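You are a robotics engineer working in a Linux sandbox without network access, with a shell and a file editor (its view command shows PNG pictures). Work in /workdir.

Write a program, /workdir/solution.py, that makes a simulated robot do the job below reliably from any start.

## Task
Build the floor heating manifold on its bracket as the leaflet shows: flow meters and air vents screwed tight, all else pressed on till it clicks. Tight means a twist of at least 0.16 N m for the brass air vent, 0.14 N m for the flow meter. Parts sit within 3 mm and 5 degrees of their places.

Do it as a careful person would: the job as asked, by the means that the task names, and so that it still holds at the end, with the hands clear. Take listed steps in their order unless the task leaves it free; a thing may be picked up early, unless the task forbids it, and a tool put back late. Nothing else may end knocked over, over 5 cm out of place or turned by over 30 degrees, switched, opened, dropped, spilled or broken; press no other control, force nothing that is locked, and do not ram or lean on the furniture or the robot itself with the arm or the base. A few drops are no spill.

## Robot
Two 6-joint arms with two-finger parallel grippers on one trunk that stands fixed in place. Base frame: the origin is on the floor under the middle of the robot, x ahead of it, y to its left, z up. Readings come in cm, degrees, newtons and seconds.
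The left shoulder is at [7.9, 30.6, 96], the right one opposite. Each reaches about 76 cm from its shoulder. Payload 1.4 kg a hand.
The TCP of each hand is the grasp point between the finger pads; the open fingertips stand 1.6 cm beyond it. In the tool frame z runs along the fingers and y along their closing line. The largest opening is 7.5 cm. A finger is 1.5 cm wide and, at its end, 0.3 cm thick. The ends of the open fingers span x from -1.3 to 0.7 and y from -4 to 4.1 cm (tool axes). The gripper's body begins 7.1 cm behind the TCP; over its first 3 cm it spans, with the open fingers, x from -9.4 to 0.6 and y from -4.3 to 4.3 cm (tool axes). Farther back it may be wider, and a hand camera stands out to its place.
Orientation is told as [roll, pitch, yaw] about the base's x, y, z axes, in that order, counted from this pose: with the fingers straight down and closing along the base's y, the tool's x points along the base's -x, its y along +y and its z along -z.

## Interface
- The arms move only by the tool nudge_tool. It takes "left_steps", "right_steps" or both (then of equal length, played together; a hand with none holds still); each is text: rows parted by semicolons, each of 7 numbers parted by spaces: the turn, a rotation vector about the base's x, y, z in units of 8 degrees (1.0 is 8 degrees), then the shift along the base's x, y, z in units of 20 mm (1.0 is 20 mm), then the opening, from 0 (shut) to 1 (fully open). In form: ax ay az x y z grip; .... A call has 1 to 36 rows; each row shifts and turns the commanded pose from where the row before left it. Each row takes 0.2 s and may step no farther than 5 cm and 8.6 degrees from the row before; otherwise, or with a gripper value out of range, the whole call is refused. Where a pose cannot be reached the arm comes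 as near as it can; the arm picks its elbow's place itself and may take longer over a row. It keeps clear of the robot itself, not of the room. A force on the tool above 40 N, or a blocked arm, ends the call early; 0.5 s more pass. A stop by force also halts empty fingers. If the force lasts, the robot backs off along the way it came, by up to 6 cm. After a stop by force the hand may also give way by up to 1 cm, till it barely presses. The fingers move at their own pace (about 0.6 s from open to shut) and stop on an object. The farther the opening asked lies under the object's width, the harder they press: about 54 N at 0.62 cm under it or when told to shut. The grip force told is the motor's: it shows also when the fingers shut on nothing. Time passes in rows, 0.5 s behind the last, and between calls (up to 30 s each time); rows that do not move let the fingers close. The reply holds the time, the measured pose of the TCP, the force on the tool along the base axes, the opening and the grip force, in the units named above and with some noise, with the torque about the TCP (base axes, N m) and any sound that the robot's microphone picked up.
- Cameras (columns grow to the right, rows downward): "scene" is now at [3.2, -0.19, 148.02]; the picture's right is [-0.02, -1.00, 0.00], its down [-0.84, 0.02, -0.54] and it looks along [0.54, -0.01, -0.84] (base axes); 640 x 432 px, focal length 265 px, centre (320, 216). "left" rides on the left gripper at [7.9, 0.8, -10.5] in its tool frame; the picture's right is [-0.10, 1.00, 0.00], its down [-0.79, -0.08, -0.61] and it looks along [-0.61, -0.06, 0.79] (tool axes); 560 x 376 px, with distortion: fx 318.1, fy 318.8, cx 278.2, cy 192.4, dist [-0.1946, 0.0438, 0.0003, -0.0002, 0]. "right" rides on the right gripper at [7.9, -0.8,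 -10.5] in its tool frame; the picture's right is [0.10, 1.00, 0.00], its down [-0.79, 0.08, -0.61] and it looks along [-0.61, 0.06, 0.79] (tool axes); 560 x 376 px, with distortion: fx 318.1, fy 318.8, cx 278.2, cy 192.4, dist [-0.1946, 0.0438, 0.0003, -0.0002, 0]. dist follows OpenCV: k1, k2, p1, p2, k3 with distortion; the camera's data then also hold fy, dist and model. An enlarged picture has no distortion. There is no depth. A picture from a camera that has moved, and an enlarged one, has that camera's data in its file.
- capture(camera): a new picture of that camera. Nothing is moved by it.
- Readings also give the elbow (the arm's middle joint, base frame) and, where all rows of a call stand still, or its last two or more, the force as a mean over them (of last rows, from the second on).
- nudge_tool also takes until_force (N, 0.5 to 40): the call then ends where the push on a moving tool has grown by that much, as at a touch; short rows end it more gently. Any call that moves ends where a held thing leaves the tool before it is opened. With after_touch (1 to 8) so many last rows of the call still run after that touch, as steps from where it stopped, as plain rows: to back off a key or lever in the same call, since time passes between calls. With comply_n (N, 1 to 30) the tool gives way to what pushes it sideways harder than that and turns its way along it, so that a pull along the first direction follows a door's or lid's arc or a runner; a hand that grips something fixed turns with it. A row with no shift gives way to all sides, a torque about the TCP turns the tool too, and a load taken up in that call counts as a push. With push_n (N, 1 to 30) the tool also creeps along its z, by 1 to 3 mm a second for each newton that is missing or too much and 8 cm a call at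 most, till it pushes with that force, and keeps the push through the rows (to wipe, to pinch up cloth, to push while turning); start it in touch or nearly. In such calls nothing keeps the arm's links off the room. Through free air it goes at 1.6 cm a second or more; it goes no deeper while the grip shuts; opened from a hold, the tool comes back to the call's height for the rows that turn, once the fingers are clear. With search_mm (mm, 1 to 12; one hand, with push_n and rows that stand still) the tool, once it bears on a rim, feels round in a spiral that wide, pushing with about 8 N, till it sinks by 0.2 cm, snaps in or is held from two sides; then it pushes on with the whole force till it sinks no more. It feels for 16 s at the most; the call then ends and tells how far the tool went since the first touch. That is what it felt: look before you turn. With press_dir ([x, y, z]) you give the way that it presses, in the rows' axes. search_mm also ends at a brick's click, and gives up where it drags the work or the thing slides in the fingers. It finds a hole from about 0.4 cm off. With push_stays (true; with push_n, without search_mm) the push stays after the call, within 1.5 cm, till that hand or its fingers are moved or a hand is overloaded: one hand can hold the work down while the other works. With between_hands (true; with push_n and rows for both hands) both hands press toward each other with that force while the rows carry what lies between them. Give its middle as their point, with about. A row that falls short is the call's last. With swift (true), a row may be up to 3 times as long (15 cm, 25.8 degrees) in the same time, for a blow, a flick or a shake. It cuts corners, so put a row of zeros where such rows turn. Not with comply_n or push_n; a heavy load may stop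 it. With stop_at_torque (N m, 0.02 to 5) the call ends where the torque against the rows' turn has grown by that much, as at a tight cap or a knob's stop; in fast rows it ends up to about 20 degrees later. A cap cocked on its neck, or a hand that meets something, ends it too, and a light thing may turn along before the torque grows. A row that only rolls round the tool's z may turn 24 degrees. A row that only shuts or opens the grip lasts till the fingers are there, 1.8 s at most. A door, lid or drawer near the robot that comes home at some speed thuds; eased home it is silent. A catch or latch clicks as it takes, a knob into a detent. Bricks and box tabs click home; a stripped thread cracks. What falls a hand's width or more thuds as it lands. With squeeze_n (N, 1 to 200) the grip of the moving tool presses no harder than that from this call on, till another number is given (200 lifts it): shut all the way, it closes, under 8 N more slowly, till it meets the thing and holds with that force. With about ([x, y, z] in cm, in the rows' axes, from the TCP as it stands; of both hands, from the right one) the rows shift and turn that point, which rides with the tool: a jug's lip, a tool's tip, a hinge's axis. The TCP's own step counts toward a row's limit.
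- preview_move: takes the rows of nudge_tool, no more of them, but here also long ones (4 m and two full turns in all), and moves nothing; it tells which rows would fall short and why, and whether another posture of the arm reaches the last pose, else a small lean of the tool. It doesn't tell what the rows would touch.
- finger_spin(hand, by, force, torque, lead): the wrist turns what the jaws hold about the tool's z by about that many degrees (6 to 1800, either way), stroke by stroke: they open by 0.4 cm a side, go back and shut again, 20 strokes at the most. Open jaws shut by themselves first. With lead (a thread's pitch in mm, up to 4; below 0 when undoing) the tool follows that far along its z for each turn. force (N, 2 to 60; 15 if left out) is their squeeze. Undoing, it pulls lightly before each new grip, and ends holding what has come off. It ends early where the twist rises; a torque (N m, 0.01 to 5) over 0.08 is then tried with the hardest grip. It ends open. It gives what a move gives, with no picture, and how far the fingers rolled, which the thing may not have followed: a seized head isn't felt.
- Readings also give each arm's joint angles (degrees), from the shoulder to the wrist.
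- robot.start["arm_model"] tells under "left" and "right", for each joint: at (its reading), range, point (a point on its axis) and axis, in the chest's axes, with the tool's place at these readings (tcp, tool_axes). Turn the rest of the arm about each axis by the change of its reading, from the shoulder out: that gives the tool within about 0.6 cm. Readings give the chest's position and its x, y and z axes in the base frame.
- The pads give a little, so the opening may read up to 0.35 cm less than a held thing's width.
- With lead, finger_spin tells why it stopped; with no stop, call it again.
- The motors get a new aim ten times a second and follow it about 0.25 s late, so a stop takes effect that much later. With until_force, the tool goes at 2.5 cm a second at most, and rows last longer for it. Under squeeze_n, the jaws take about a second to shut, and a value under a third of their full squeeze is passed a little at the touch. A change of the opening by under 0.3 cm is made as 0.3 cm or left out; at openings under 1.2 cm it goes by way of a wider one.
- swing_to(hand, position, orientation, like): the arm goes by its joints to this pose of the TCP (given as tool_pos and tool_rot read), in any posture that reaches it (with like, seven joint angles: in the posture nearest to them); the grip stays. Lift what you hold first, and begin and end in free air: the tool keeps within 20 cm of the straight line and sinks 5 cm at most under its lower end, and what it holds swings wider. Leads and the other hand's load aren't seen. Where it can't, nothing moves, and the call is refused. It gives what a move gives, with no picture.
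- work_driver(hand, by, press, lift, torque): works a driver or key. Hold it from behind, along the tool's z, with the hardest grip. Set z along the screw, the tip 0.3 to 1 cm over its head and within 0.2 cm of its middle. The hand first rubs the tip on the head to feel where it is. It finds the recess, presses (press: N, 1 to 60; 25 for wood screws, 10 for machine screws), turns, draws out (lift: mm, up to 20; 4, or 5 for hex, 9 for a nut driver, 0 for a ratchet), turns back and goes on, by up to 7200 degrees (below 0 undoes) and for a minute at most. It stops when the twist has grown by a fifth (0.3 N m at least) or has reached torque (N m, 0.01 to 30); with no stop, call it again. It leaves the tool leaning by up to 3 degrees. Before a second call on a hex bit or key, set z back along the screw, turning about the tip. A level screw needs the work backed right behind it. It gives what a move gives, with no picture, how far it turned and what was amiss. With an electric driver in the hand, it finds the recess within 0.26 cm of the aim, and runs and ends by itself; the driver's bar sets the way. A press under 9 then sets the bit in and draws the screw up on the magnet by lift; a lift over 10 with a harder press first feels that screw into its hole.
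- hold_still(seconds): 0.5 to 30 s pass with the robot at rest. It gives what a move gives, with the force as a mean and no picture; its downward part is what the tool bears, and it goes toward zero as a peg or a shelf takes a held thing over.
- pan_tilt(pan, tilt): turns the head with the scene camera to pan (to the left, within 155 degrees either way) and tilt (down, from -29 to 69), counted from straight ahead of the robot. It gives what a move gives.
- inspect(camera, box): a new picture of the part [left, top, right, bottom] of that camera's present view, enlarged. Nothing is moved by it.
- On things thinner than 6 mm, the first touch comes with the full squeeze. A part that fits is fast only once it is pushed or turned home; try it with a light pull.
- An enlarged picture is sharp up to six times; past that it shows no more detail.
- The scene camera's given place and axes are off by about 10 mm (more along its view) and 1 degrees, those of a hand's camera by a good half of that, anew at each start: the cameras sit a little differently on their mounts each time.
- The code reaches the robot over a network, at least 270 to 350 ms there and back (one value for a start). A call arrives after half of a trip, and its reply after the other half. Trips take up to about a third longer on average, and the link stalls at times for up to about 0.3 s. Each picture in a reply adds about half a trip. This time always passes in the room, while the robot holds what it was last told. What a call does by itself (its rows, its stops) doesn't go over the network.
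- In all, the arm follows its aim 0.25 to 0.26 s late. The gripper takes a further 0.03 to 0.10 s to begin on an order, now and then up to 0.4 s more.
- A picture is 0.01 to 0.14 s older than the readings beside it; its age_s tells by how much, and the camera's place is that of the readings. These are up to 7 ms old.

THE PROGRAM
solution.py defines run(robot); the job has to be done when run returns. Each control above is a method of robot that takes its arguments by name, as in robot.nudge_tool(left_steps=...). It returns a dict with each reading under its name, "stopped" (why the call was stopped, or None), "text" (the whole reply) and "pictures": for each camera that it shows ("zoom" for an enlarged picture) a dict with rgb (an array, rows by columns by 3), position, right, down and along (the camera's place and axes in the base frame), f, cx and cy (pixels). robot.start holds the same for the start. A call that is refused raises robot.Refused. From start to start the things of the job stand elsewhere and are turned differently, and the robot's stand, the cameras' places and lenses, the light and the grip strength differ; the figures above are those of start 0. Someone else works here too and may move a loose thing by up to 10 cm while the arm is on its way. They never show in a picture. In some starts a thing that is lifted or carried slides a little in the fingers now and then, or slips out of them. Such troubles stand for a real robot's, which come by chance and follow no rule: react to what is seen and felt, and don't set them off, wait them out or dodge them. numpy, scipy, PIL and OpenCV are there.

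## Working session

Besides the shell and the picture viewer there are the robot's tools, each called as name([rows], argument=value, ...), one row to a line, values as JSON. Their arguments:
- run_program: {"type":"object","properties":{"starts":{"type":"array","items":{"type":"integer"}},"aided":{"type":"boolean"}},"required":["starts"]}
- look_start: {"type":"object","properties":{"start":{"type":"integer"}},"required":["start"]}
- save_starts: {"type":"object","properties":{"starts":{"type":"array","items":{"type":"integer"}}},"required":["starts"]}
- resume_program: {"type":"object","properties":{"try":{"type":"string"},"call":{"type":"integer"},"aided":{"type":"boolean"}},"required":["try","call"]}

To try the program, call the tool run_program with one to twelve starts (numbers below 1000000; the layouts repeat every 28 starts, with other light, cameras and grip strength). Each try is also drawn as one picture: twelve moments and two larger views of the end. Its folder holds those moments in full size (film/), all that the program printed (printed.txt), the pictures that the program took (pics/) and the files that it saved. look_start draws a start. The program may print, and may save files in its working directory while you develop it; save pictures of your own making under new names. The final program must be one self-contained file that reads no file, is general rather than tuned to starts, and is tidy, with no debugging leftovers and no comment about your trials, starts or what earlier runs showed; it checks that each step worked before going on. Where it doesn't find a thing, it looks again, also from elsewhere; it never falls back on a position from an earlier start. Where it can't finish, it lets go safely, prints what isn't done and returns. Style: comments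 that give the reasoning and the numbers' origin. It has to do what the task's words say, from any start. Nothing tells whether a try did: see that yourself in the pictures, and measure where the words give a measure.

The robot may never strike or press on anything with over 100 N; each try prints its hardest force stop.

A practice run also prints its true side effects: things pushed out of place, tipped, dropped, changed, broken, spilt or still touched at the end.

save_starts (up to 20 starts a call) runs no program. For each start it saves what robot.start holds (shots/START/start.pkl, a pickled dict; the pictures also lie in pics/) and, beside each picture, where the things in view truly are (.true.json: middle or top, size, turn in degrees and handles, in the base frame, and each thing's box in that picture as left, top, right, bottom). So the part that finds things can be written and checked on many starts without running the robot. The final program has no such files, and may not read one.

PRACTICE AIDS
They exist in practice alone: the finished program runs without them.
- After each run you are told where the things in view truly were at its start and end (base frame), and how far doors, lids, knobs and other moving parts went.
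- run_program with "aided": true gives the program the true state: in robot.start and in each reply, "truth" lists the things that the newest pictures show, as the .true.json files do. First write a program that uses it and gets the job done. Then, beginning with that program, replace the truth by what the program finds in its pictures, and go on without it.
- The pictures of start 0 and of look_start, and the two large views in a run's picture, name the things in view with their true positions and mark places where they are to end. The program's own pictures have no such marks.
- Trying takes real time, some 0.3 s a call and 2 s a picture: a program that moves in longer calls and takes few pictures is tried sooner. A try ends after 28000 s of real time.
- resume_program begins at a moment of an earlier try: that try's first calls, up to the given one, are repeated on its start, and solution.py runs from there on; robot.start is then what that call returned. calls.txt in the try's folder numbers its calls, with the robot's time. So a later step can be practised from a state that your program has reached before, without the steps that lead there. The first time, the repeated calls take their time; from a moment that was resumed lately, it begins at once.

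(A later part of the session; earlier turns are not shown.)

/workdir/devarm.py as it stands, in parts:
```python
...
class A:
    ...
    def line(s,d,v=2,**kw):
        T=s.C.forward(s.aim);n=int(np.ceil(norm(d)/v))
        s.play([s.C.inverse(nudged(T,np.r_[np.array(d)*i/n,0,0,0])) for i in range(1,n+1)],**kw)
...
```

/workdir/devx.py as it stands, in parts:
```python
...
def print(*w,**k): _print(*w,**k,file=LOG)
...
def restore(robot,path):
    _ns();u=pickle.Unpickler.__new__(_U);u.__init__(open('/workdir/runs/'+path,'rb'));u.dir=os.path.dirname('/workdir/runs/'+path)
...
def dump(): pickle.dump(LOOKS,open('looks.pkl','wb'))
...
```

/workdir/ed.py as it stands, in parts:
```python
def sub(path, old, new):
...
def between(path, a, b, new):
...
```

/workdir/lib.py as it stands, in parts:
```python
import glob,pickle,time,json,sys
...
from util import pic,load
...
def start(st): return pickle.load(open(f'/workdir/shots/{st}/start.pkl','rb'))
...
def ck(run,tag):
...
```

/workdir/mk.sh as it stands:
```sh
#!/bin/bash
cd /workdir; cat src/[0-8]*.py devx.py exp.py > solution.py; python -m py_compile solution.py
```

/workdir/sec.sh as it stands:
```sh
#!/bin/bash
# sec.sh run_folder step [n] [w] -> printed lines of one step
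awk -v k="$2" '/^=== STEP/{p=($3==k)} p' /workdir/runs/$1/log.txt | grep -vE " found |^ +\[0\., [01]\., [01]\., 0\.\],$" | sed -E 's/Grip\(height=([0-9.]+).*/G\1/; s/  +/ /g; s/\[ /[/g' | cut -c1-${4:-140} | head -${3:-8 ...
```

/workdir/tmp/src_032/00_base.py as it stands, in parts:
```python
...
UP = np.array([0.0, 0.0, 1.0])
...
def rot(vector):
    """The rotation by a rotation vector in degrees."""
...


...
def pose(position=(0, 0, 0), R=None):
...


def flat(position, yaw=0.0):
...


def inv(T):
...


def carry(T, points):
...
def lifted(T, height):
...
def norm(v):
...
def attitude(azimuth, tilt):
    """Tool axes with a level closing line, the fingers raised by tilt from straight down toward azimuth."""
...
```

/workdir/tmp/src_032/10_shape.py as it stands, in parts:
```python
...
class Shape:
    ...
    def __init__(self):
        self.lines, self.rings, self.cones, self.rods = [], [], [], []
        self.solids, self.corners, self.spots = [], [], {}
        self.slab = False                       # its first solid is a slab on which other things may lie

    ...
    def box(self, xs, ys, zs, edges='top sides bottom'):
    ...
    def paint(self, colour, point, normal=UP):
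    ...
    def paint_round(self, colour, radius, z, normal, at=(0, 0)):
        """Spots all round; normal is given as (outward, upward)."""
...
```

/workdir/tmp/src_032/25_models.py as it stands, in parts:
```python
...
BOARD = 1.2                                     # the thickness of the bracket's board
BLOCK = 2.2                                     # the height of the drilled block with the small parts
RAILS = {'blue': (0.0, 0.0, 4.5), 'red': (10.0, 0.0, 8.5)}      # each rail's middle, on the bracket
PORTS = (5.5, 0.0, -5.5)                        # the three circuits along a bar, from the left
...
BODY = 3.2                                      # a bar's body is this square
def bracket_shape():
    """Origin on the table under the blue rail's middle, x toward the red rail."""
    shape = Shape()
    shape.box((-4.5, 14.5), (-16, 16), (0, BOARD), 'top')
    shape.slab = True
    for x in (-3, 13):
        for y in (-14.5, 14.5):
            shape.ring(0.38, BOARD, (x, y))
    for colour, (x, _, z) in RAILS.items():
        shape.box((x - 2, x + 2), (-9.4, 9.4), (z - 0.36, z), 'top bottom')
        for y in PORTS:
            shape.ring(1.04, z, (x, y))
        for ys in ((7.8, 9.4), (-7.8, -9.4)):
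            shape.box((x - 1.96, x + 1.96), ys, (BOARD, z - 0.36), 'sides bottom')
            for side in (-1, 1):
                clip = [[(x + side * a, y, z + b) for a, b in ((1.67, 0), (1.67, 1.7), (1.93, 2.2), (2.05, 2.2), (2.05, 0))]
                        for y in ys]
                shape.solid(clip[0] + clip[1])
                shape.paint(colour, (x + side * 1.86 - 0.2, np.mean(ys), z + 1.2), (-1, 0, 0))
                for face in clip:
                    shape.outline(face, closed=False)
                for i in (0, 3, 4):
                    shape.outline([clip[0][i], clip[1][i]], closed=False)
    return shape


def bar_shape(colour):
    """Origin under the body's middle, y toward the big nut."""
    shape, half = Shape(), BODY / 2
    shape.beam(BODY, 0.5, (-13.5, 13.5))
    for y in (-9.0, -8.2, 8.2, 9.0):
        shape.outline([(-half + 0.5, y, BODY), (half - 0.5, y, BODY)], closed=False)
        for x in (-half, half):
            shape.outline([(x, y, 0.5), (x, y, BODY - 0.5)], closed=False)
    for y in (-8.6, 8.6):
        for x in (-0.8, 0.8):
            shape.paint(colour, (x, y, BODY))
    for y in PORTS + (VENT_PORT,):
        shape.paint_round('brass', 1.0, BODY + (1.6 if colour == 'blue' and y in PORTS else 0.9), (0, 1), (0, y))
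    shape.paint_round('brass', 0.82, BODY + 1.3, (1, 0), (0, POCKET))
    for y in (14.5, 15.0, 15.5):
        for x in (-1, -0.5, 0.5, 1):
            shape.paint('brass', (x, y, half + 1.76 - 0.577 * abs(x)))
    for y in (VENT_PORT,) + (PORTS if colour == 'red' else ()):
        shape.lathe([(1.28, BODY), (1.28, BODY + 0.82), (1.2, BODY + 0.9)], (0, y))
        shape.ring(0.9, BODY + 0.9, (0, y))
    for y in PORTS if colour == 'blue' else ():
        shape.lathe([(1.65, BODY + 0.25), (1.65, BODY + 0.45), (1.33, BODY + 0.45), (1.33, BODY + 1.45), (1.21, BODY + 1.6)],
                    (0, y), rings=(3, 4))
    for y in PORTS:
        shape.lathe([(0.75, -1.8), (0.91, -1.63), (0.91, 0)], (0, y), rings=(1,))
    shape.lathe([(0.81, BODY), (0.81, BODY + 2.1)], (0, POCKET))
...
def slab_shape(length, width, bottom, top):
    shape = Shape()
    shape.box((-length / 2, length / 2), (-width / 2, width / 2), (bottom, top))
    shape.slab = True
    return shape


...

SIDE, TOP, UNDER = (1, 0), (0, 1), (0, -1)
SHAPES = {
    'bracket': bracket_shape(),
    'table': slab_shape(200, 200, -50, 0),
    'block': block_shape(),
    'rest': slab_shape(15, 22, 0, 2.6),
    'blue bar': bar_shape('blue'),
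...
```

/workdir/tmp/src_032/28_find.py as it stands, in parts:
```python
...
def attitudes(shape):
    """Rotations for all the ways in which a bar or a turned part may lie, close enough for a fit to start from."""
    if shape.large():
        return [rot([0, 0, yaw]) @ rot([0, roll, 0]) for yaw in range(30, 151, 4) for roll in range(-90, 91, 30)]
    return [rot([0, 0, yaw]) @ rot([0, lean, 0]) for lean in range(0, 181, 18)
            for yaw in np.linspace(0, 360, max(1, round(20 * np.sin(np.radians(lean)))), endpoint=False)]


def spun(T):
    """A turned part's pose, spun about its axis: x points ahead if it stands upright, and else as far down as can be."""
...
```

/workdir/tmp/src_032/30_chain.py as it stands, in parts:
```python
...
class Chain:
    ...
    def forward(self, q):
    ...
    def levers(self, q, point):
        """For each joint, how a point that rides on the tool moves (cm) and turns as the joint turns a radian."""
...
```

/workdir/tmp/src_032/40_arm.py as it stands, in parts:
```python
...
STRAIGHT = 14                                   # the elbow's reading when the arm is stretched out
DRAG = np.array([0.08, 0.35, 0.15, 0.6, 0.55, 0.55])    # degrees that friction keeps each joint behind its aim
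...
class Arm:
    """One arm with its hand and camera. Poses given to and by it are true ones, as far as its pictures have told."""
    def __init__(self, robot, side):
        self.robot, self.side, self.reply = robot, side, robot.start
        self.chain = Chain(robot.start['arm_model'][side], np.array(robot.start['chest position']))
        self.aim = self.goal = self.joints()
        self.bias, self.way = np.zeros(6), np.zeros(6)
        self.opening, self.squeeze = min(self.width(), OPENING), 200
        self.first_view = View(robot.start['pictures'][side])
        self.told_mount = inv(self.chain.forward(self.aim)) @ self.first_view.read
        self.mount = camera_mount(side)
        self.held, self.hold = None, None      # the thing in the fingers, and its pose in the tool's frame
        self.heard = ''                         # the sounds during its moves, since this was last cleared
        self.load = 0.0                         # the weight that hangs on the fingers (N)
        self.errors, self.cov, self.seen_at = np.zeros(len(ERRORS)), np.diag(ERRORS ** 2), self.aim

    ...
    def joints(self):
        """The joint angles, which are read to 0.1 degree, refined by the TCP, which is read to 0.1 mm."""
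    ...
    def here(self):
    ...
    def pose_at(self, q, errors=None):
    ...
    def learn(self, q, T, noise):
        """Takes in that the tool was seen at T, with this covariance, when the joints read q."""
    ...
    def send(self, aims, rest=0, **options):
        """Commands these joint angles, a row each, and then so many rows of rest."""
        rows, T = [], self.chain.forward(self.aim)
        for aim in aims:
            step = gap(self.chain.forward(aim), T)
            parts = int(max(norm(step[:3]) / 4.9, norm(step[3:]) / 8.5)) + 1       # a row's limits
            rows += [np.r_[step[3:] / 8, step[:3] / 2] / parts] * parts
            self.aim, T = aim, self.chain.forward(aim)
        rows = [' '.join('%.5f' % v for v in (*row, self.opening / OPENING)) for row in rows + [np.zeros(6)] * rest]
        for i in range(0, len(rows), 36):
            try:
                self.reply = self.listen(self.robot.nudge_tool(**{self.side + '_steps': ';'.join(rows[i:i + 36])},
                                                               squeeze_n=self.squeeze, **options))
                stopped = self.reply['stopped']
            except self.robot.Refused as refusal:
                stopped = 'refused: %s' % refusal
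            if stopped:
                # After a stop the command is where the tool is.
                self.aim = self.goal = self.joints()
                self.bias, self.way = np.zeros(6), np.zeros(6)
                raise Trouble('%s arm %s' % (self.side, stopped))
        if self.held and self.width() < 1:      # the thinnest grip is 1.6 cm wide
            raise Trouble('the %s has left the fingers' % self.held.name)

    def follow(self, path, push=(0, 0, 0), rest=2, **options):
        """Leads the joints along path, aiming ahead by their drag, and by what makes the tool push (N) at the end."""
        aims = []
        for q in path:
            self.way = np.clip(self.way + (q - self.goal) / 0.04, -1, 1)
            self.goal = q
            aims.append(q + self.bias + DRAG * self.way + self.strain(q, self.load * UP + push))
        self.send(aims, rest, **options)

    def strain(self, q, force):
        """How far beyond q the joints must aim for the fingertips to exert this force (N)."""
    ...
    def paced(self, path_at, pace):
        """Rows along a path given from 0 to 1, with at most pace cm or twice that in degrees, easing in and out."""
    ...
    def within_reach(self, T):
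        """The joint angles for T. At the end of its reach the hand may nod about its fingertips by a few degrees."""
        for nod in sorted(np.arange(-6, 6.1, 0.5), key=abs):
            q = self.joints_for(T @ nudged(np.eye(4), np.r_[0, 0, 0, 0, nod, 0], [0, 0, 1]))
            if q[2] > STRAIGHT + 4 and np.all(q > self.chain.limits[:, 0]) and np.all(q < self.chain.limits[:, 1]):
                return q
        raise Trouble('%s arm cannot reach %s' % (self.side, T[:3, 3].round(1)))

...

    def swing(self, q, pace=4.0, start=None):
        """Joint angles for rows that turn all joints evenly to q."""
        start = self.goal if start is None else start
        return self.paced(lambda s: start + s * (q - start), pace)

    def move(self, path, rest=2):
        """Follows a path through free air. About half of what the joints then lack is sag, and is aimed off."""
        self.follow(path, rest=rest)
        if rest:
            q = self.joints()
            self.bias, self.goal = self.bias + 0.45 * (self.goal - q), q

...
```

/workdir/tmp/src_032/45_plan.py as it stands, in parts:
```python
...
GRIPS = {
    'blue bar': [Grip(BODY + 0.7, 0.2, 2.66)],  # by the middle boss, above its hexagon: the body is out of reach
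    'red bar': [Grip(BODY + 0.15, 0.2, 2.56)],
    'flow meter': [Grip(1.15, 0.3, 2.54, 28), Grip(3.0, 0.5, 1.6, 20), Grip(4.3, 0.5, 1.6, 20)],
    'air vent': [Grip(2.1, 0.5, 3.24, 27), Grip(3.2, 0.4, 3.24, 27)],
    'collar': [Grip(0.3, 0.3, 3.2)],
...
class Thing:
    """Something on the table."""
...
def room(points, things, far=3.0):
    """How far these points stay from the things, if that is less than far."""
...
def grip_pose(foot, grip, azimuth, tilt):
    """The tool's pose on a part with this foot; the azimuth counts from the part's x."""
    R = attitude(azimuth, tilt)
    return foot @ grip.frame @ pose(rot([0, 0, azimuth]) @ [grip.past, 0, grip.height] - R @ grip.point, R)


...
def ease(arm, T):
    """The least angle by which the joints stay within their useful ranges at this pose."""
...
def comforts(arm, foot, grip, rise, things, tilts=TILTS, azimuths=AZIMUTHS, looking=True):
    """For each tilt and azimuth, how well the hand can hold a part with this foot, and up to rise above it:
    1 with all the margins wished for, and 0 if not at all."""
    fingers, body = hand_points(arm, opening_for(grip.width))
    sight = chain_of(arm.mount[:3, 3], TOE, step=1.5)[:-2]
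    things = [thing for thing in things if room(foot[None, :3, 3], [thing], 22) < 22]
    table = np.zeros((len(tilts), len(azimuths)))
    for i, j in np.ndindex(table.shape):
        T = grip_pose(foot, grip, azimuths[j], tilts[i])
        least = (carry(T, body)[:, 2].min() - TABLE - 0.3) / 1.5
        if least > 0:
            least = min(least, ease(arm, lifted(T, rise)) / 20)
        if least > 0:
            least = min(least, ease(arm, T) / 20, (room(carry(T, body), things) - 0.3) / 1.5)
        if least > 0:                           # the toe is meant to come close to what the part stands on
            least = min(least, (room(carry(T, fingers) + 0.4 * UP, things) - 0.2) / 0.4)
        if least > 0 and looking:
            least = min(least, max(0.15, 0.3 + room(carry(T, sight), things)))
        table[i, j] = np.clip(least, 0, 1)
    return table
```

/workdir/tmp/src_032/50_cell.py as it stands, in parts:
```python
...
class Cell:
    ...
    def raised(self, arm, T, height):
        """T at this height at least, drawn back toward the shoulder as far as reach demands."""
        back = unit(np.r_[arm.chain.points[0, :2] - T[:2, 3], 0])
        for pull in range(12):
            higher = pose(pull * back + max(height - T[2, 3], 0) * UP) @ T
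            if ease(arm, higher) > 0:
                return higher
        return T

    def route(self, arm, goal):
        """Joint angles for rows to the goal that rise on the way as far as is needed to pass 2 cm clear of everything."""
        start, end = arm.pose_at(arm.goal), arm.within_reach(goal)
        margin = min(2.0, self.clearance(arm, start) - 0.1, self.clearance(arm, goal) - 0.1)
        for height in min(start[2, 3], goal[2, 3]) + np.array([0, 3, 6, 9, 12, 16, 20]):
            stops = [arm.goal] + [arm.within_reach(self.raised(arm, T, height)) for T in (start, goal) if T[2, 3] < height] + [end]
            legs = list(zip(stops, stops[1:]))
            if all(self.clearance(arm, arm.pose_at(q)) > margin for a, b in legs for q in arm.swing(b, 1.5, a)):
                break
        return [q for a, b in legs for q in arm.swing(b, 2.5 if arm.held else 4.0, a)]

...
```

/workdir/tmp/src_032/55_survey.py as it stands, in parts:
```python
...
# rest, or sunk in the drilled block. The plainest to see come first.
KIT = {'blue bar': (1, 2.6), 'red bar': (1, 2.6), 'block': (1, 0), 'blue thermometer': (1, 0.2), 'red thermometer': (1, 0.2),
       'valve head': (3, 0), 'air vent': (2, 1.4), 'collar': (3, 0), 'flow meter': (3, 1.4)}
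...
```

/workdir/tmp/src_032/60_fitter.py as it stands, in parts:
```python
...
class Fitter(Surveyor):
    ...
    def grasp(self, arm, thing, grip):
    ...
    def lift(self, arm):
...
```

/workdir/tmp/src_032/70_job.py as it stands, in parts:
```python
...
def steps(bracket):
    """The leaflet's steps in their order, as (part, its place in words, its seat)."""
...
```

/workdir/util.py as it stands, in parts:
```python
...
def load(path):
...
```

```bash
cd /workdir; ./sec.sh 032_start16 5 90 190 | grep -vE " hand " | sed -n 44,62p; sed -n 246,262p runs/032_start16/calls.txt | tr '\n' ';'; python pk.py 032_start16 2 1.0 228 232 246 258; cp tmp/m.png tmp/m1.png; sed -n 459,482p runs/032_start4/calls.txt | tr '\n' ';'
```

```text
air vent, red bar: right arm stopped in row 3 (right hand): the force on the tool passed its limit at 40 N (the readings are from after the stop); the commanded pose is now the measured one
 [251] SAID ['stopped in row 4 (right hand): the force on the tool passed its limit at 40 N (the readings are from after the stop); the commanded pose is now the measured one']
 [253] SAID ['stopped in row 2 (right hand): the force on the tool passed its limit at 40 N (the readings are from after the stop); the commanded pose is now the measured one']
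[255 704] occupant air vent 0.59 [-0.13 0.05 0.74 -0.1 -1.23 0. ]
 TRUTH air vent [([60.1, -24.0, 78.3], 0), ([62.6, -13.3, 89.2], 0)] KNOWN [(array([62.93, -11.98, 89.44]), 1)] missing []
[258 704] plan 1.17 right air vent [62.99 -11.99] 1.23 (2.1, 0.5, 3.24) 45 37.5 37.5 -37.5
[260 714] thing air vent 0.82 141 [-0. 0. 0. 0. -0. 0. 0.24 -0.04 -0.35 0.13 1.6 -0. ]
[262 718] thing air vent 0.83 194 [0. -0. 0. 0. -0. -0. -0.05 0.04 -0. -0.27 -0.13 0.01]
[266 724] thing air vent 0.77 352 [-0. 0. -0. 0. 0. 0. 0.03 -0.08 0.02 0.03 -0.17 -0. ]
[267 726] width 3.19
[270 732] held 0.7 0.74 [0.02 0.03 0.03 0.19 3.01 -0.06]
[270 732] gauge [-0.1 0.06 0.4 -0.26 -0.4 0.24] by joints [0.23 0.11 0.63] [5.05 1.7 -1.33]
[274 740] stroke right 2.1 60 75.0 -45.0
[283 760] width 3.19
[284 765] turned 118.53 False 0.07 3.19
[288 773] width 3.23
[289 778] turned 118.35 False 0.1 3.19
[293 787] width 3.23
[294 791] turned 117.97 False 0.11 3.19
246 684.1 s capture;247 686.1 s nudge_tool;248 689.6 s nudge_tool;249 692.0 s nudge_tool;250 693.1 s nudge_tool;251 694.8 s nudge_tool;252 696.1 s nudge_tool;253 697.8 s nudge_tool;254 703.6 s nudge_tool;255 704.3 s inspect;256 705.2 s inspect;257 705.9 s inspect;258 706.6 s inspect;259 714.4 s nudge_tool;260 714.7 s capture;261 717.9 s nudge_tool;262 718.2 s capture;459 1135.8 s inspect;460 1138.0 s nudge_tool;461 1139.6 s nudge_tool;462 1142.8 s nudge_tool;463 1145.4 s nudge_tool;464 1147.0 s nudge_tool;465 1155.0 s nudge_tool;466 1159.2 s nudge_tool;467 1167.3 s nudge_tool;468 1174.8 s nudge_tool;469 1181.7 s nudge_tool;470 1182.7 s nudge_tool;471 1187.7 s nudge_tool;472 1190.7 s nudge_tool;473 1198.7 s nudge_tool;474 1203.3 s nudge_tool;475 1204.3 s nudge_tool;476 1206.0 s nudge_tool;477 1211.8 s nudge_tool;478 1213.7 s nudge_tool;479 1215.1 s nudge_tool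;480 1215.4 s capture;481 1218.0 s nudge_tool;482 1219.4 s nudge_tool;
```

```bash
cd /workdir; ls runs/032_start4 | grep ck_; cat > t30.py <<'E'
from lib import *
c=ck('032_start4','7')
seat=c.steps[10][2];sh=SHAPES['valve head']
a=np.array([48.25,-26.68,76.01])-[45.6,-27.18,76]
th=Thing('valve head',spun(pose([45.6,-27.18,76.0],rot([0,0,np.degrees(np.arctan2(a[1],a[0]))])@rot([0,89.5,0]))))
c.things=[t for t in c.things if norm(t.pose[:2,3]-[42.7,-28.9])>2]+[th]
arm=c.arms['right'];g=GRIPS['valve head'][1]
G=grip_pose(th.pose,g,-15,85);arm.held=th;arm.hold=inv(G)@th.pose
arm.goal=arm.within_reach(lifted(G,2.5));T=seat@flat([0,0,0],37.5)
for q in c.route(arm,lifted(T,2.35)@inv(arm.hold))[::3]: print(q.round(),arm.pose_at(q)[:3,3],arm.pose_at(q)[:3,2])
print(arm.chain.limits.T)
L=pickle.load(open('runs/032_start4/looks.pkl','rb'))
for l in L:
    if 458<l['call']<486: print(l['call'],l['q'].round(),[t.round() for t in l['trail']],l['aim'].round())
E
OMP_NUM_THREADS=1 python t30.py; ls runs/032_start4/film
```

```text
ck_0.pkl
ck_1.pkl
ck_10.pkl
ck_11.pkl
ck_13.pkl
ck_14.pkl
ck_2.pkl
ck_5.pkl
ck_7.pkl
ck_prep.pkl
[ 10.  63.  51.  72. 106.  -1.] [ 48.86 -26.24  80.63] [-0.03 -0.27 -0.96]
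[ 10.  55.  54.  77. 106.  -1.] [ 47.27 -26.32  85.7 ] [-0.03 -0.27 -0.96]
[ 11.  45.  58.  83. 106.  -0.] [ 44.33 -26.6   92.02] [-0.03 -0.27 -0.96]
[ 11.  39.  61.  87. 106.  -0.] [ 42.14 -26.85  95.55] [-0.03 -0.27 -0.96]
[ 13.  38.  64.  77. 106.  -0.] [ 44.39 -25.    93.77] [ 0.08 -0.25 -0.96]
[ 16.  38.  69.  65. 106.  -0.] [ 47.06 -22.42  91.9 ] [ 0.23 -0.22 -0.95]
[ 19.  37.  76.  49. 107.   0.] [ 50.14 -18.65  90.14] [ 0.4  -0.16 -0.9 ]
[ 24.  35.  83.  29. 107.   0.] [ 52.98 -13.69  89.1 ] [ 0.59 -0.06 -0.8 ]
[ 29.  34.  92.   9. 108.   1.] [54.66 -8.23 89.28] [ 0.75  0.07 -0.65]
[ 33.  33.  99. -11. 108.   1.] [54.79 -3.36 90.58] [ 0.86  0.18 -0.48]
[ 37.  32. 106. -27. 109.   1.] [53.82  0.22 92.35] [ 0.91  0.28 -0.32]
[ 39.  31. 111. -39. 109.   1.] [52.46  2.55 94.04] [ 0.92  0.34 -0.19]
[ 42.  31. 114. -49. 110.   1.] [51.04  4.09 95.55] [ 0.92  0.38 -0.09]
[ 42.  38. 115. -57. 110.   1.] [51.19  4.22 90.8 ] [ 0.92  0.38 -0.09]
[[-148.  -88.    2.  -88.    2. -118.]
 [ 173.  118.  175.   88.  178.  118.]]
459 [ 10.  63.  59.  63. 106.  -1.] [array([ 24., -17., 155., -16., 136.,  31.]), array([-42.,   2.,  97.,  74.,  90.,  -2.]), array([  2.,  20., 121.,  22.,  89.,  -3.]), array([ 12.,  63.,  45.,  78., 105.,   2.]), array([ 10.,  62.,  57.,  66., 106.,  -0.]), array([ 10.,  63.,  59.,  63., 106.,  -1.])] [ 10.  65.  56.  65. 107.  -0.]
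480 [ 10.  62.  58.  65. 106.  -1.] [array([ -3.,  43.,  97.,  49.,  63., -77.]), array([ -3.,  43.,  97.,  49.,  63., -77.]), array([ -3.,  40.,  95.,  54.,  64., -77.]), array([ 10.,  62.,  56.,  68., 106.,  -1.]), array([ 10.,  63.,  57.,  66., 106.,  -1.]), array([ 10.,  62.,  58.,  65., 106.,  -1.])] [ 10.  61.  59.  63. 107.  -2.]
485 [ 12.  60.  51.  75. 106.   0.] [array([ 10.,  63.,  57.,  66., 106.,  -1.]), array([ 10.,  62.,  58.,  65., 106.,  -1.]), array([ 10.,  63.,  58.,  64., 106.,  -1.]), array([ 10.,  64.,  58.,  63., 106.,  -1.]), array([ 10.,  62.,  58.,  65., 106.,  -2.]), array([ 12.,  60.,  51.,  75., 106.,   0.])] [ 12.  59.  51.  74. 105.   1.]
00_0s.png
01_34s.png
02_94s.png
03_144s.png
04_203s.png
05_288s.png
06_588s.png
07_832s.png
08_1082s.png
09_1271s.png
10_1491s.png
11_1706s.png
```

```bash
cd /workdir; cat > exp.py <<'E'
def go(robot):
    c=restore(robot,'032_start4/ck_7.pkl');c.robot.n=459
    l=[l for l in pickle.load(open('/workdir/tmp/l459.pkl','rb'))][0]
    arm=c.arms['right'];arm.reply=c.robot.hold_still(seconds=.5);c.arms['left'].reply=arm.reply
    arm.aim,arm.goal,arm.way=l['aim'],l['q'],l['way'];arm.bias=arm.aim-arm.goal-DRAG*arm.way;arm.opening=5.4
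    arm.learn(l['q'],l['T'],np.eye(6)*1e-4)
    P=min((P for n,P,f in l['things'] if n in('valve head',)),key=lambda P:P[2,2]);th=Thing('valve head',P)
    c.things=[t for t in c.things if norm(t.pose[:2,3]-[42.7,-28.9])>2]+[th]
    g=GRIPS['valve head'][1];arm.hold=inv(arm.here())@P;c.grasp(arm,th,g);arm.held=th
    s=Arm.send
    def send(self,aims,rest=0,**o):
        s(self,aims,rest,**o);print('SEND',len(aims),self.aim.round(),self.joints().round(),self.reply['text'][:600].replace('\n',' | '))
    Arm.send=send
    T=c.steps[10][2]@flat([0,0,0],37.5)
    c.lift(arm);r=c.route(arm,lifted(T,2.35)@inv(arm.hold));print(np.array(r)[::3].round());arm.move(r,3)
E
python - <<'E'
import pickle
L=pickle.load(open('/workdir/runs/032_start4/looks.pkl','rb'));pickle.dump([l for l in L if l['call']==459],open('/workdir/tmp/l459.pkl','wb'))
E
./mk.sh
```

```text
(no output)
```

resume_program(try="032_start4", call=459, aided=true)

```text
start 4: the program ran to its end; ended at 1146 s after 5 calls; force stops 0; side effects: heat head is still touched; picture: runs/034_start4/film.png
truly, at the start (base frame, cm): red flow bar middle [48.6, 28.8, 78.3], turned 6.0 degrees; blue return bar middle [49.4, 20.8, 78.3], turned 6.0 degrees; flow meter middle [67.7, -27.3, 78.6], turned -90.0 degrees; flow meter middle [67.7, -33.3, 78.6], turned -90.0 degrees; flow meter middle [67.7, -39.3, 78.6], turned -90.0 degrees; red locking collar middle [42.6, 9.0, 74.9], turned -102.0 degrees; red locking collar middle [43.3, 0.9, 74.9], turned -68.0 degrees; red locking collar middle [43.5, -10.5, 74.9], turned -61.0 degrees; brass air vent middle [61.7, -27.3, 78.3], turned -90.0 degrees; brass air vent middle [61.7, -39.3, 78.3], turned -90.0 degrees; white valve head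 middle [45.4, -21.1, 76.7], turned -65.0 degrees; white valve head middle [42.7, -28.9, 76.7], turned -96.0 degrees; white valve head middle [46.1, -35.6, 76.7], turned -102.0 degrees; red thermometer middle [55.2, -27.2, 75.8], turned -90.0 degrees; blue thermometer middle [55.2, -39.2, 75.8], turned -90.0 degrees; bar rest middle [49.7, 24.9, 75.3], turned -84.0 degrees
truly, at the end (base frame, cm): red flow bar middle [62.5, -0.8, 84.3], turned -90.0 degrees; blue return bar middle [52.5, -0.7, 80.3], turned -90.0 degrees; flow meter middle [67.7, -27.3, 78.6], turned -90.0 degrees; flow meter middle [66.0, -29.7, 77.4], turned 86.0 degrees; flow meter middle [67.7, -39.3, 78.6], turned -90.0 degrees; red locking collar middle [62.5, 4.0, 87.9], turned -100.0 degrees; red locking collar middle [43.3, 0.9, 74.9], turned -68.0 degrees; red locking collar middle [43.5, -10.5, 74.9], turned -61.0 degrees; brass air vent middle [61.7, -27.3, 78.3], turned -90.0 degrees; brass air vent middle [62.5, -13.3, 88.7], turned 162.0 degrees; white valve head middle [45.4, -21.1, 76.7], turned -65.0 degrees; white valve head middle [43.1, -27.1, 86.8], turned -80.0 degrees; white valve head middle [46.1, -35.6, 76.7], turned -102.0 degrees; red thermometer middle [55.2, -27.2, 75.8], turned -90.0 degrees; blue thermometer middle [55.1, -39.2, 75.8], turned -89.0 degrees; drilled parts block middle [61.4, -33.3, 75.1], turned -90.0 degrees
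```

```bash
cd /workdir; sed -E 's/\| (left|right)_(torque|elbow|finger_force|gripper_width)[^|]*//g' runs/034_start4/log.txt | cut -c1-700
```

```text
[461 1139]   width 3.9
SEND 4 [ 10.  62.  54.  70. 107.   0.] [ 10.  61.  56.  67. 106.  -1.] time: 1140.7 | left_tool_pos: [28.57, 44.08, 100.54] | left_tool_rot: [1.7, -12.5, 27.8] | left_force: [-0.2, -0.2, 0.6] | left_joint angles: [-30.8, -3.1, 0.0, 101.0, 69.5, 91.1, -3.0] | right_tool_pos: [49.4, -27.1, 79.76] | right_tool_rot: [-15.8, 5.2, 11.0] | right_force: [0.2, -0.7, -1.8] | right_joint angles: [9.9, 61.2, 0.0, 56.4, 67.2, 105.9, -1.1] | right joints allow a turn 
[[ 10.  60.  57.  68. 106.  -1.]
 [ 10.  54.  56.  74. 106.  -1.]
 [ 10.  47.  55.  83. 106.  -1.]
 [ 10.  42.  55.  88. 106.  -1.]
 [ 13.  41.  59.  78. 106.  -1.]
 [ 15.  40.  64.  66. 106.  -0.]
 [ 19.  39.  71.  50. 107.  -0.]
 [ 24.  37.  80.  30. 108.   0.]
 [ 28.  36.  89.   9. 108.   0.]
 [ 33.  34.  98. -10. 109.   1.]
 [ 37.  32. 105. -27. 109.   1.]
 [ 39.  31. 110. -39. 110.   1.]
 [ 42.  31. 114. -48. 110.   1.]
 [ 42.  38. 115. -57. 110.   1.]]
SEND 42 [ 42.  45. 113. -61. 111.   3.] [ 11.  40.  76.  68. 105.  -0.] time: 1146.3 | left_tool_pos: [28.57, 44.08, 100.54] | left_tool_rot: [1.7, -12.5, 27.8] | left_force: [0.1, -0.8, -0.2] | left_mean force: [0.42, 0.02, 0.31] | left_joint angles: [-30.8, -3.1, 0.0, 101.0, 69.5, 91.1, -3.0] | right_tool_pos: [43.87, -26.86, 87.89] | right_tool_rot: [-15.0, 3.7, 11.3] | right_force: [0.0, 0.0, -0.6] | right_mean force: [-0.18, 0.09, 0.1] | right_joint angles: [11.2, 40.1, 0.0, 75.5, 68.
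```

```bash
cd /workdir; python - <<'E'
s=open('exp.py').read()
a=s.index('    s=Arm.send');b=s.index("    T=c.steps")
s=s[:a]+'''    li=Arm.listen
    def listen(self,r): print('TEXT',r['text'],r['stopped'],sorted(r));return li(self,r)
    Arm.listen=listen
'''+s[b:]
open('exp.py','w').write(s)
E
./mk.sh
```

```text
(no output)
```

resume_program(try="032_start4", call=459, aided=true)

```text
start 4: the program ran to its end; ended at 1147 s after 5 calls; force stops 0; side effects: heat head is still touched; picture: runs/035_start4/film.png
truly, at the start (base frame, cm): red flow bar middle [48.6, 28.8, 78.3], turned 6.0 degrees; blue return bar middle [49.4, 20.8, 78.3], turned 6.0 degrees; flow meter middle [67.7, -27.3, 78.6], turned -90.0 degrees; flow meter middle [67.7, -33.3, 78.6], turned -90.0 degrees; flow meter middle [67.7, -39.3, 78.6], turned -90.0 degrees; red locking collar middle [42.6, 9.0, 74.9], turned -102.0 degrees; red locking collar middle [43.3, 0.9, 74.9], turned -68.0 degrees; red locking collar middle [43.5, -10.5, 74.9], turned -61.0 degrees; brass air vent middle [61.7, -27.3, 78.3], turned -90.0 degrees; brass air vent middle [61.7, -39.3, 78.3], turned -90.0 degrees; white valve head middle [45.4, -21.1, 76.7], turned -65.0 degrees; white valve head middle [42.7, -28.9, 76.7], turned -96.0 degrees; white valve head middle [46.1, -35.6, 76.7], turned -102.0 degrees; red thermometer middle [55.2, -27.2, 75.8], turned -90.0 degrees; blue thermometer middle [55.2, -39.2, 75.8], turned -90.0 degrees; bar rest middle [49.7, 24.9, 75.3], turned -84.0 degrees
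truly, at the end (base frame, cm): red flow bar middle [62.5, -0.8, 84.3], turned -90.0 degrees; blue return bar middle [52.5, -0.7, 80.3], turned -90.0 degrees; flow meter middle [67.7, -27.3, 78.6], turned -90.0 degrees; flow meter middle [66.0, -29.7, 77.4], turned 86.0 degrees; flow meter middle [67.7, -39.3, 78.6], turned -90.0 degrees; red locking collar middle [62.5, 4.0, 87.9], turned -100.0 degrees; red locking collar middle [43.3, 0.9, 74.9], turned -68.0 degrees; red locking collar middle [43.5, -10.5, 74.9], turned -61.0 degrees; brass air vent middle [61.7, -27.3, 78.3], turned -90.0 degrees; brass air vent middle [62.5, -13.3, 88.7], turned 162.0 degrees; white valve head middle [45.4, -21.1, 76.7], turned -65.0 degrees; white valve head middle [43.0, -27.1, 86.8], turned -80.0 degrees; white valve head middle [46.1, -35.6, 76.7], turned -102.0 degrees; red thermometer middle [55.2, -27.2, 75.8], turned -90.0 degrees; blue thermometer middle [55.1, -39.2, 75.8], turned -89.0 degrees; drilled parts block middle [61.4, -33.3, 75.1], turned -90.0 degrees
```

```bash
cd /workdir; grep -vE '^left|^ ?\[+ ?[0-9]+\. ' runs/035_start4/log.txt | cut -c1-600 | sed -n 12,28p
```

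```text
chest position: [0.0, -0.01, 96.0]
chest axes: [[1.0, 0.0, 0.0], [0.0, 1.0, 0.0], [0.0, 0.0, 1.0]]
head pan, tilt: [-5.1, 55.0] None ['chest axes', 'chest position', 'head pan, tilt', 'left_elbow', 'left_finger_force', 'left_force', 'left_gripper_width', 'left_joint angles', 'left_tool_pos', 'left_tool_rot', 'left_torque', 'pictures', "right joints allow a turn about the tool's z of", 'right_elbow', 'right_finger_force', 'right_force', 'right_gripper_width', 'right_joint angles', 'right_tool_pos', 'right_tool_rot', 'right_torque', 'stopped', 'text', 'time', 'truth']
TEXT time: 1143.7
right_tool_pos: [44.86, -27.44, 95.27]
right_tool_rot: [-15.8, 4.8, 10.8]
right_force: [2.0, 0.2, -1.2]
right_torque: [-0.01, -0.04, 0.04]
right_gripper_width: 3.9
right_finger_force: 58.9
right_joint angles: [10.5, 42.7, 0.0, 54.6, 87.4, 105.8, -0.3]
right_elbow: [25.61, -26.39, 115.41]
right hand out of reach, approached as far as the arm can: row 10 (row 10: joint 4 at its end (1 is at the shoulder); short by 0.9 cm and 0.0 degrees)
right joints allow a turn about the tool's z of: [120.0, -120.0]
chest position: [0.0, -0.01, 96.0]
chest axes: [[1.0, 0.0, 0.0], [0.0, 1.0, 0.0], [0.0, 0.0, 1.0]]
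head pan, tilt: [-5.1, 55.0] None ['chest axes', 'chest position', 'head pan, tilt', 'left_elbow', 'left_finger_force', 'left_force', 'left_gripper_width', 'left_joint angles', 'left_tool_pos', 'left_tool_rot', 'left_torque', 'pictures', 'right hand out of reach, approached as far as the arm can', "right joints allow a turn about the tool's z of", 'right_elbow', 'right_finger_force', 'right_force', 'right_gripper_width', 'right_joint angles', 'right_tool_pos', 'right_tool_rot', 'right_torque', 'stopped', 'text', 'time', 'truth']
```

```bash
cd /workdir; cat ed.py; cat > tmp/e1.py <<'E'
from ed import *
# --- arm
sub('src/40_arm.py',"""                stopped = self.reply['stopped']
""","""                stopped = self.reply['stopped'] or ('out of reach' in self.reply['text'] and 'fell short of a row')
""")
sub('src/40_arm.py',"""        self.aim = self.goal = self.joints()
        self.bias, self.way = np.zeros(6), np.zeros(6)
        self.opening""","""        self.aim = self.goal = self.joints()
        self.limits = self.chain.limits + [1, -1]
        self.limits[2, 0] = STRAIGHT + 1
        self.bias, self.way = np.zeros(6), np.zeros(6)
        self.opening""")
sub('src/40_arm.py',"""            aims.append(q + self.bias + DRAG * self.way + self.strain(q, self.load * UP + push))
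""","""            aims.append(np.clip(q + self.bias + DRAG * self.way + self.strain(q, self.load * UP + push), *self.limits.T))
""")
sub('src/40_arm.py',"""            if q[2] > STRAIGHT + 4 and np.all(q > self.chain.limits[:, 0]) and np.all(q < self.chain.limits[:, 1]):
""","""            if q[2] > STRAIGHT + 4 and np.all(q > self.limits[:, 0]) and np.all(q < self.limits[:, 1]):
""")
between('src/40_arm.py','    def swing(','    def move(','''    def swing(self, start, end, pace):
        """Joint angles for rows that turn the wrist's joints evenly, while the others keep the TCP on a straight line."""
        ends = [self.chain.forward(q)[:3, 3] for q in (start, end)]

        def at(share):
            q = start + share * (end - start)
            for _ in range(3):
                tcp = self.chain.forward(q)[:3, 3]
                q[:3] += np.degrees(np.linalg.solve(self.chain.levers(q, tcp)[:3, :3].T, ends[0] + share * (ends[1] - ends[0]) - tcp))
                q[2] = max(q[2], min(start[2], end[2], STRAIGHT + 15))
            return q

        return self.paced(at, pace)

''')
sub('src/50_cell.py',"            if ease(arm, higher) > 0:","            if ease(arm, higher) > 3:")
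sub('src/50_cell.py',"np.array([0, 3, 6, 9, 12, 16, 20])","np.array([0, 1.5, 3, 4.5, 6, 8, 10, 13, 16, 20])")
sub('src/50_cell.py',"arm.swing(b, 1.5, a)","arm.swing(a, b, 1.5)")
sub('src/50_cell.py',"arm.swing(b, 2.5 if arm.held else 4.0, a)","arm.swing(a, b, 2.5 if arm.held else 4.0)")
# --- shapes
sub('src/10_shape.py',"        self.slab = False                       # its first solid is a slab on which other things may lie","        self.slab = 0                           # so many of its first solids are slabs on which other things may lie")
sub('src/25_models.py',"""(0, BOARD), 'top')
    shape.slab = True""","""(0, BOARD), 'top')
    shape.slab = 1""")
sub('src/25_models.py',"""(bottom, top))
    shape.slab = True""","""(bottom, top))
    shape.slab = 1""")
sub('src/25_models.py',"""SIDE, TOP, UNDER""","""def rest_shape():
    \"\"\"A board with two ribs, across which the bars lie.\"\"\"
    shape = slab_shape(15, 22, 0, 0.8)
    for ys in ((8.0, 9.6), (-8.0, -9.6)):
        shape.box((-7.5, 7.5), ys, (0.8, RIBS))
    shape.slab = 3
    return shape


SIDE, TOP, UNDER""")
sub('src/25_models.py',"slab_shape(15, 22, 0, 2.6)","rest_shape()")
sub('src/25_models.py',"RAILS = {","RIBS = 2.6                                      # the height of the rest on which the bars are delivered\nRAILS = {")
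sub('src/55_survey.py',"'blue bar': (1, 2.6), 'red bar': (1, 2.6)","'blue bar': (1, RIBS), 'red bar': (1, RIBS)")
sub('src/25_models.py',"""    for y in (-8.6, 8.6):
        for x in (-0.8, 0.8):
            shape.paint(colour, (x, y, BODY))
""","""    for y, across, roll in product((-8.6, 8.6), (-0.8, 0.8), range(0, 360, 90)):
        shape.paint(colour, rot([0, roll, 0]) @ [across, y, half] + half * UP, rot([0, roll, 0]) @ UP)
""")
sub('src/25_models.py',"""    for y in (14.5, 15.0, 15.5):
        for x in (-1, -0.5, 0.5, 1):
            shape.paint('brass', (x, y, half + 1.76 - 0.577 * abs(x)))
""","""    for y in PORTS:
        shape.paint_round('brass', 0.92, -0.9, (1, 0), (0, y))
    for y, across, roll in product((14.5, 15.0, 15.5), (-0.4, 0.4), range(30, 360, 60)):
        shape.paint('brass', rot([0, roll, 0]) @ [across, y, 1.52] + half * UP, rot([0, roll, 0]) @ UP)
""")
sub('src/28_find.py',"for yaw in range(30, 151, 4) for roll in range(-90, 91, 30)]","for yaw in range(-30, 151, 4) for roll in range(-135, 136, 45)]")
# --- grips
sub('src/45_plan.py',"""    R = attitude(azimuth, tilt)
    return foot @ grip.frame @ pose(rot([0, 0, azimuth]) @ [grip.past, 0, grip.height] - R @ grip.point, R)
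""","""    R, way = attitude(azimuth, tilt), [np.copysign(1, tilt), 1, 1]     # tilted backward, the heel takes the toe's part
    return foot @ grip.frame @ pose(rot([0, 0, azimuth]) @ (np.array([grip.past, 0, grip.height]) * way) - R @ (grip.point * way), R)
""")
sub('src/45_plan.py',"""    things = [thing for thing in things if room(foot[None, :3, 3], [thing], 22) < 22]
""","""    things = [thing for thing in things if room(foot[None, :3, 3], [thing], 22) < 22]
    slack = 0.4 * (foot[:3, 2] if grip.height > BODY else UP)   # the toe may come close to the bar's body or the ground
""")
sub('src/45_plan.py',"""        if least > 0:                           # the toe is meant to come close to what the part stands on
            least = min(least, (room(carry(T, fingers) + 0.4 * UP, things) - 0.2) / 0.4)
""","""        if least > 0:
            least = min(least, (room(carry(T, fingers) + slack, things) - 0.2) / 0.4)
""")
E
PYTHONPATH=/workdir python tmp/e1.py; grep -n "swing(" src/*.py
```

```text
def sub(path, old, new):
    path='/workdir/src/'+path;s=open(path).read(); assert s.count(old)==1,(path,old,s.count(old)); open(path,'w').write(s.replace(old,new))
def between(path, a, b, new):
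    path='/workdir/src/'+path;s=open(path).read(); i=s.index(a); j=s.index(b,i+1) if b else len(s); open(path,'w').write(s[:i]+new+s[j:])
src/40_arm.py:191:    def swing(self, q, pace=4.0, start=None):
src/50_cell.py:131:            if all(self.clearance(arm, arm.pose_at(q)) > margin for a, b in legs for q in arm.swing(b, 1.5, a)):
src/50_cell.py:133:        return [q for a, b in legs for q in arm.swing(b, 2.5 if arm.held else 4.0, a)]Traceback (most recent call last):
  File "/workdir/tmp/e1.py", line 3, in <module>
    sub('src/40_arm.py',"""                stopped = self.reply['stopped']
    ~~~^^^^^^^^^^^^^^^^^^^^^^^^^^^^^^^^^^^^^^^^^^^^^^^^^^^^^^^^^^^^^^^^^^^
    ""","""                stopped = self.reply['stopped'] or ('out of reach' in self.reply['text'] and 'fell short of a row')
    ^^^^^^^^^^^^^^^^^^^^^^^^^^^^^^^^^^^^^^^^^^^^^^^^^^^^^^^^^^^^^^^^^^^^^^^^^^^^^^^^^^^^^^^^^^^^^^^^^^^^^^^^^^^^^^^^^^^^^^^^^^
    """)
    ^^^^
  File "/workdir/ed.py", line 2, in sub
    path='/workdir/src/'+path;s=open(path).read(); assert s.count(old)==1,(path,old,s.count(old)); open(path,'w').write(s.replace(old,new))
                                ~~~~^^^^^^
FileNotFoundError: [Errno 2] No such file or directory: '/workdir/src/src/40_arm.py'
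```

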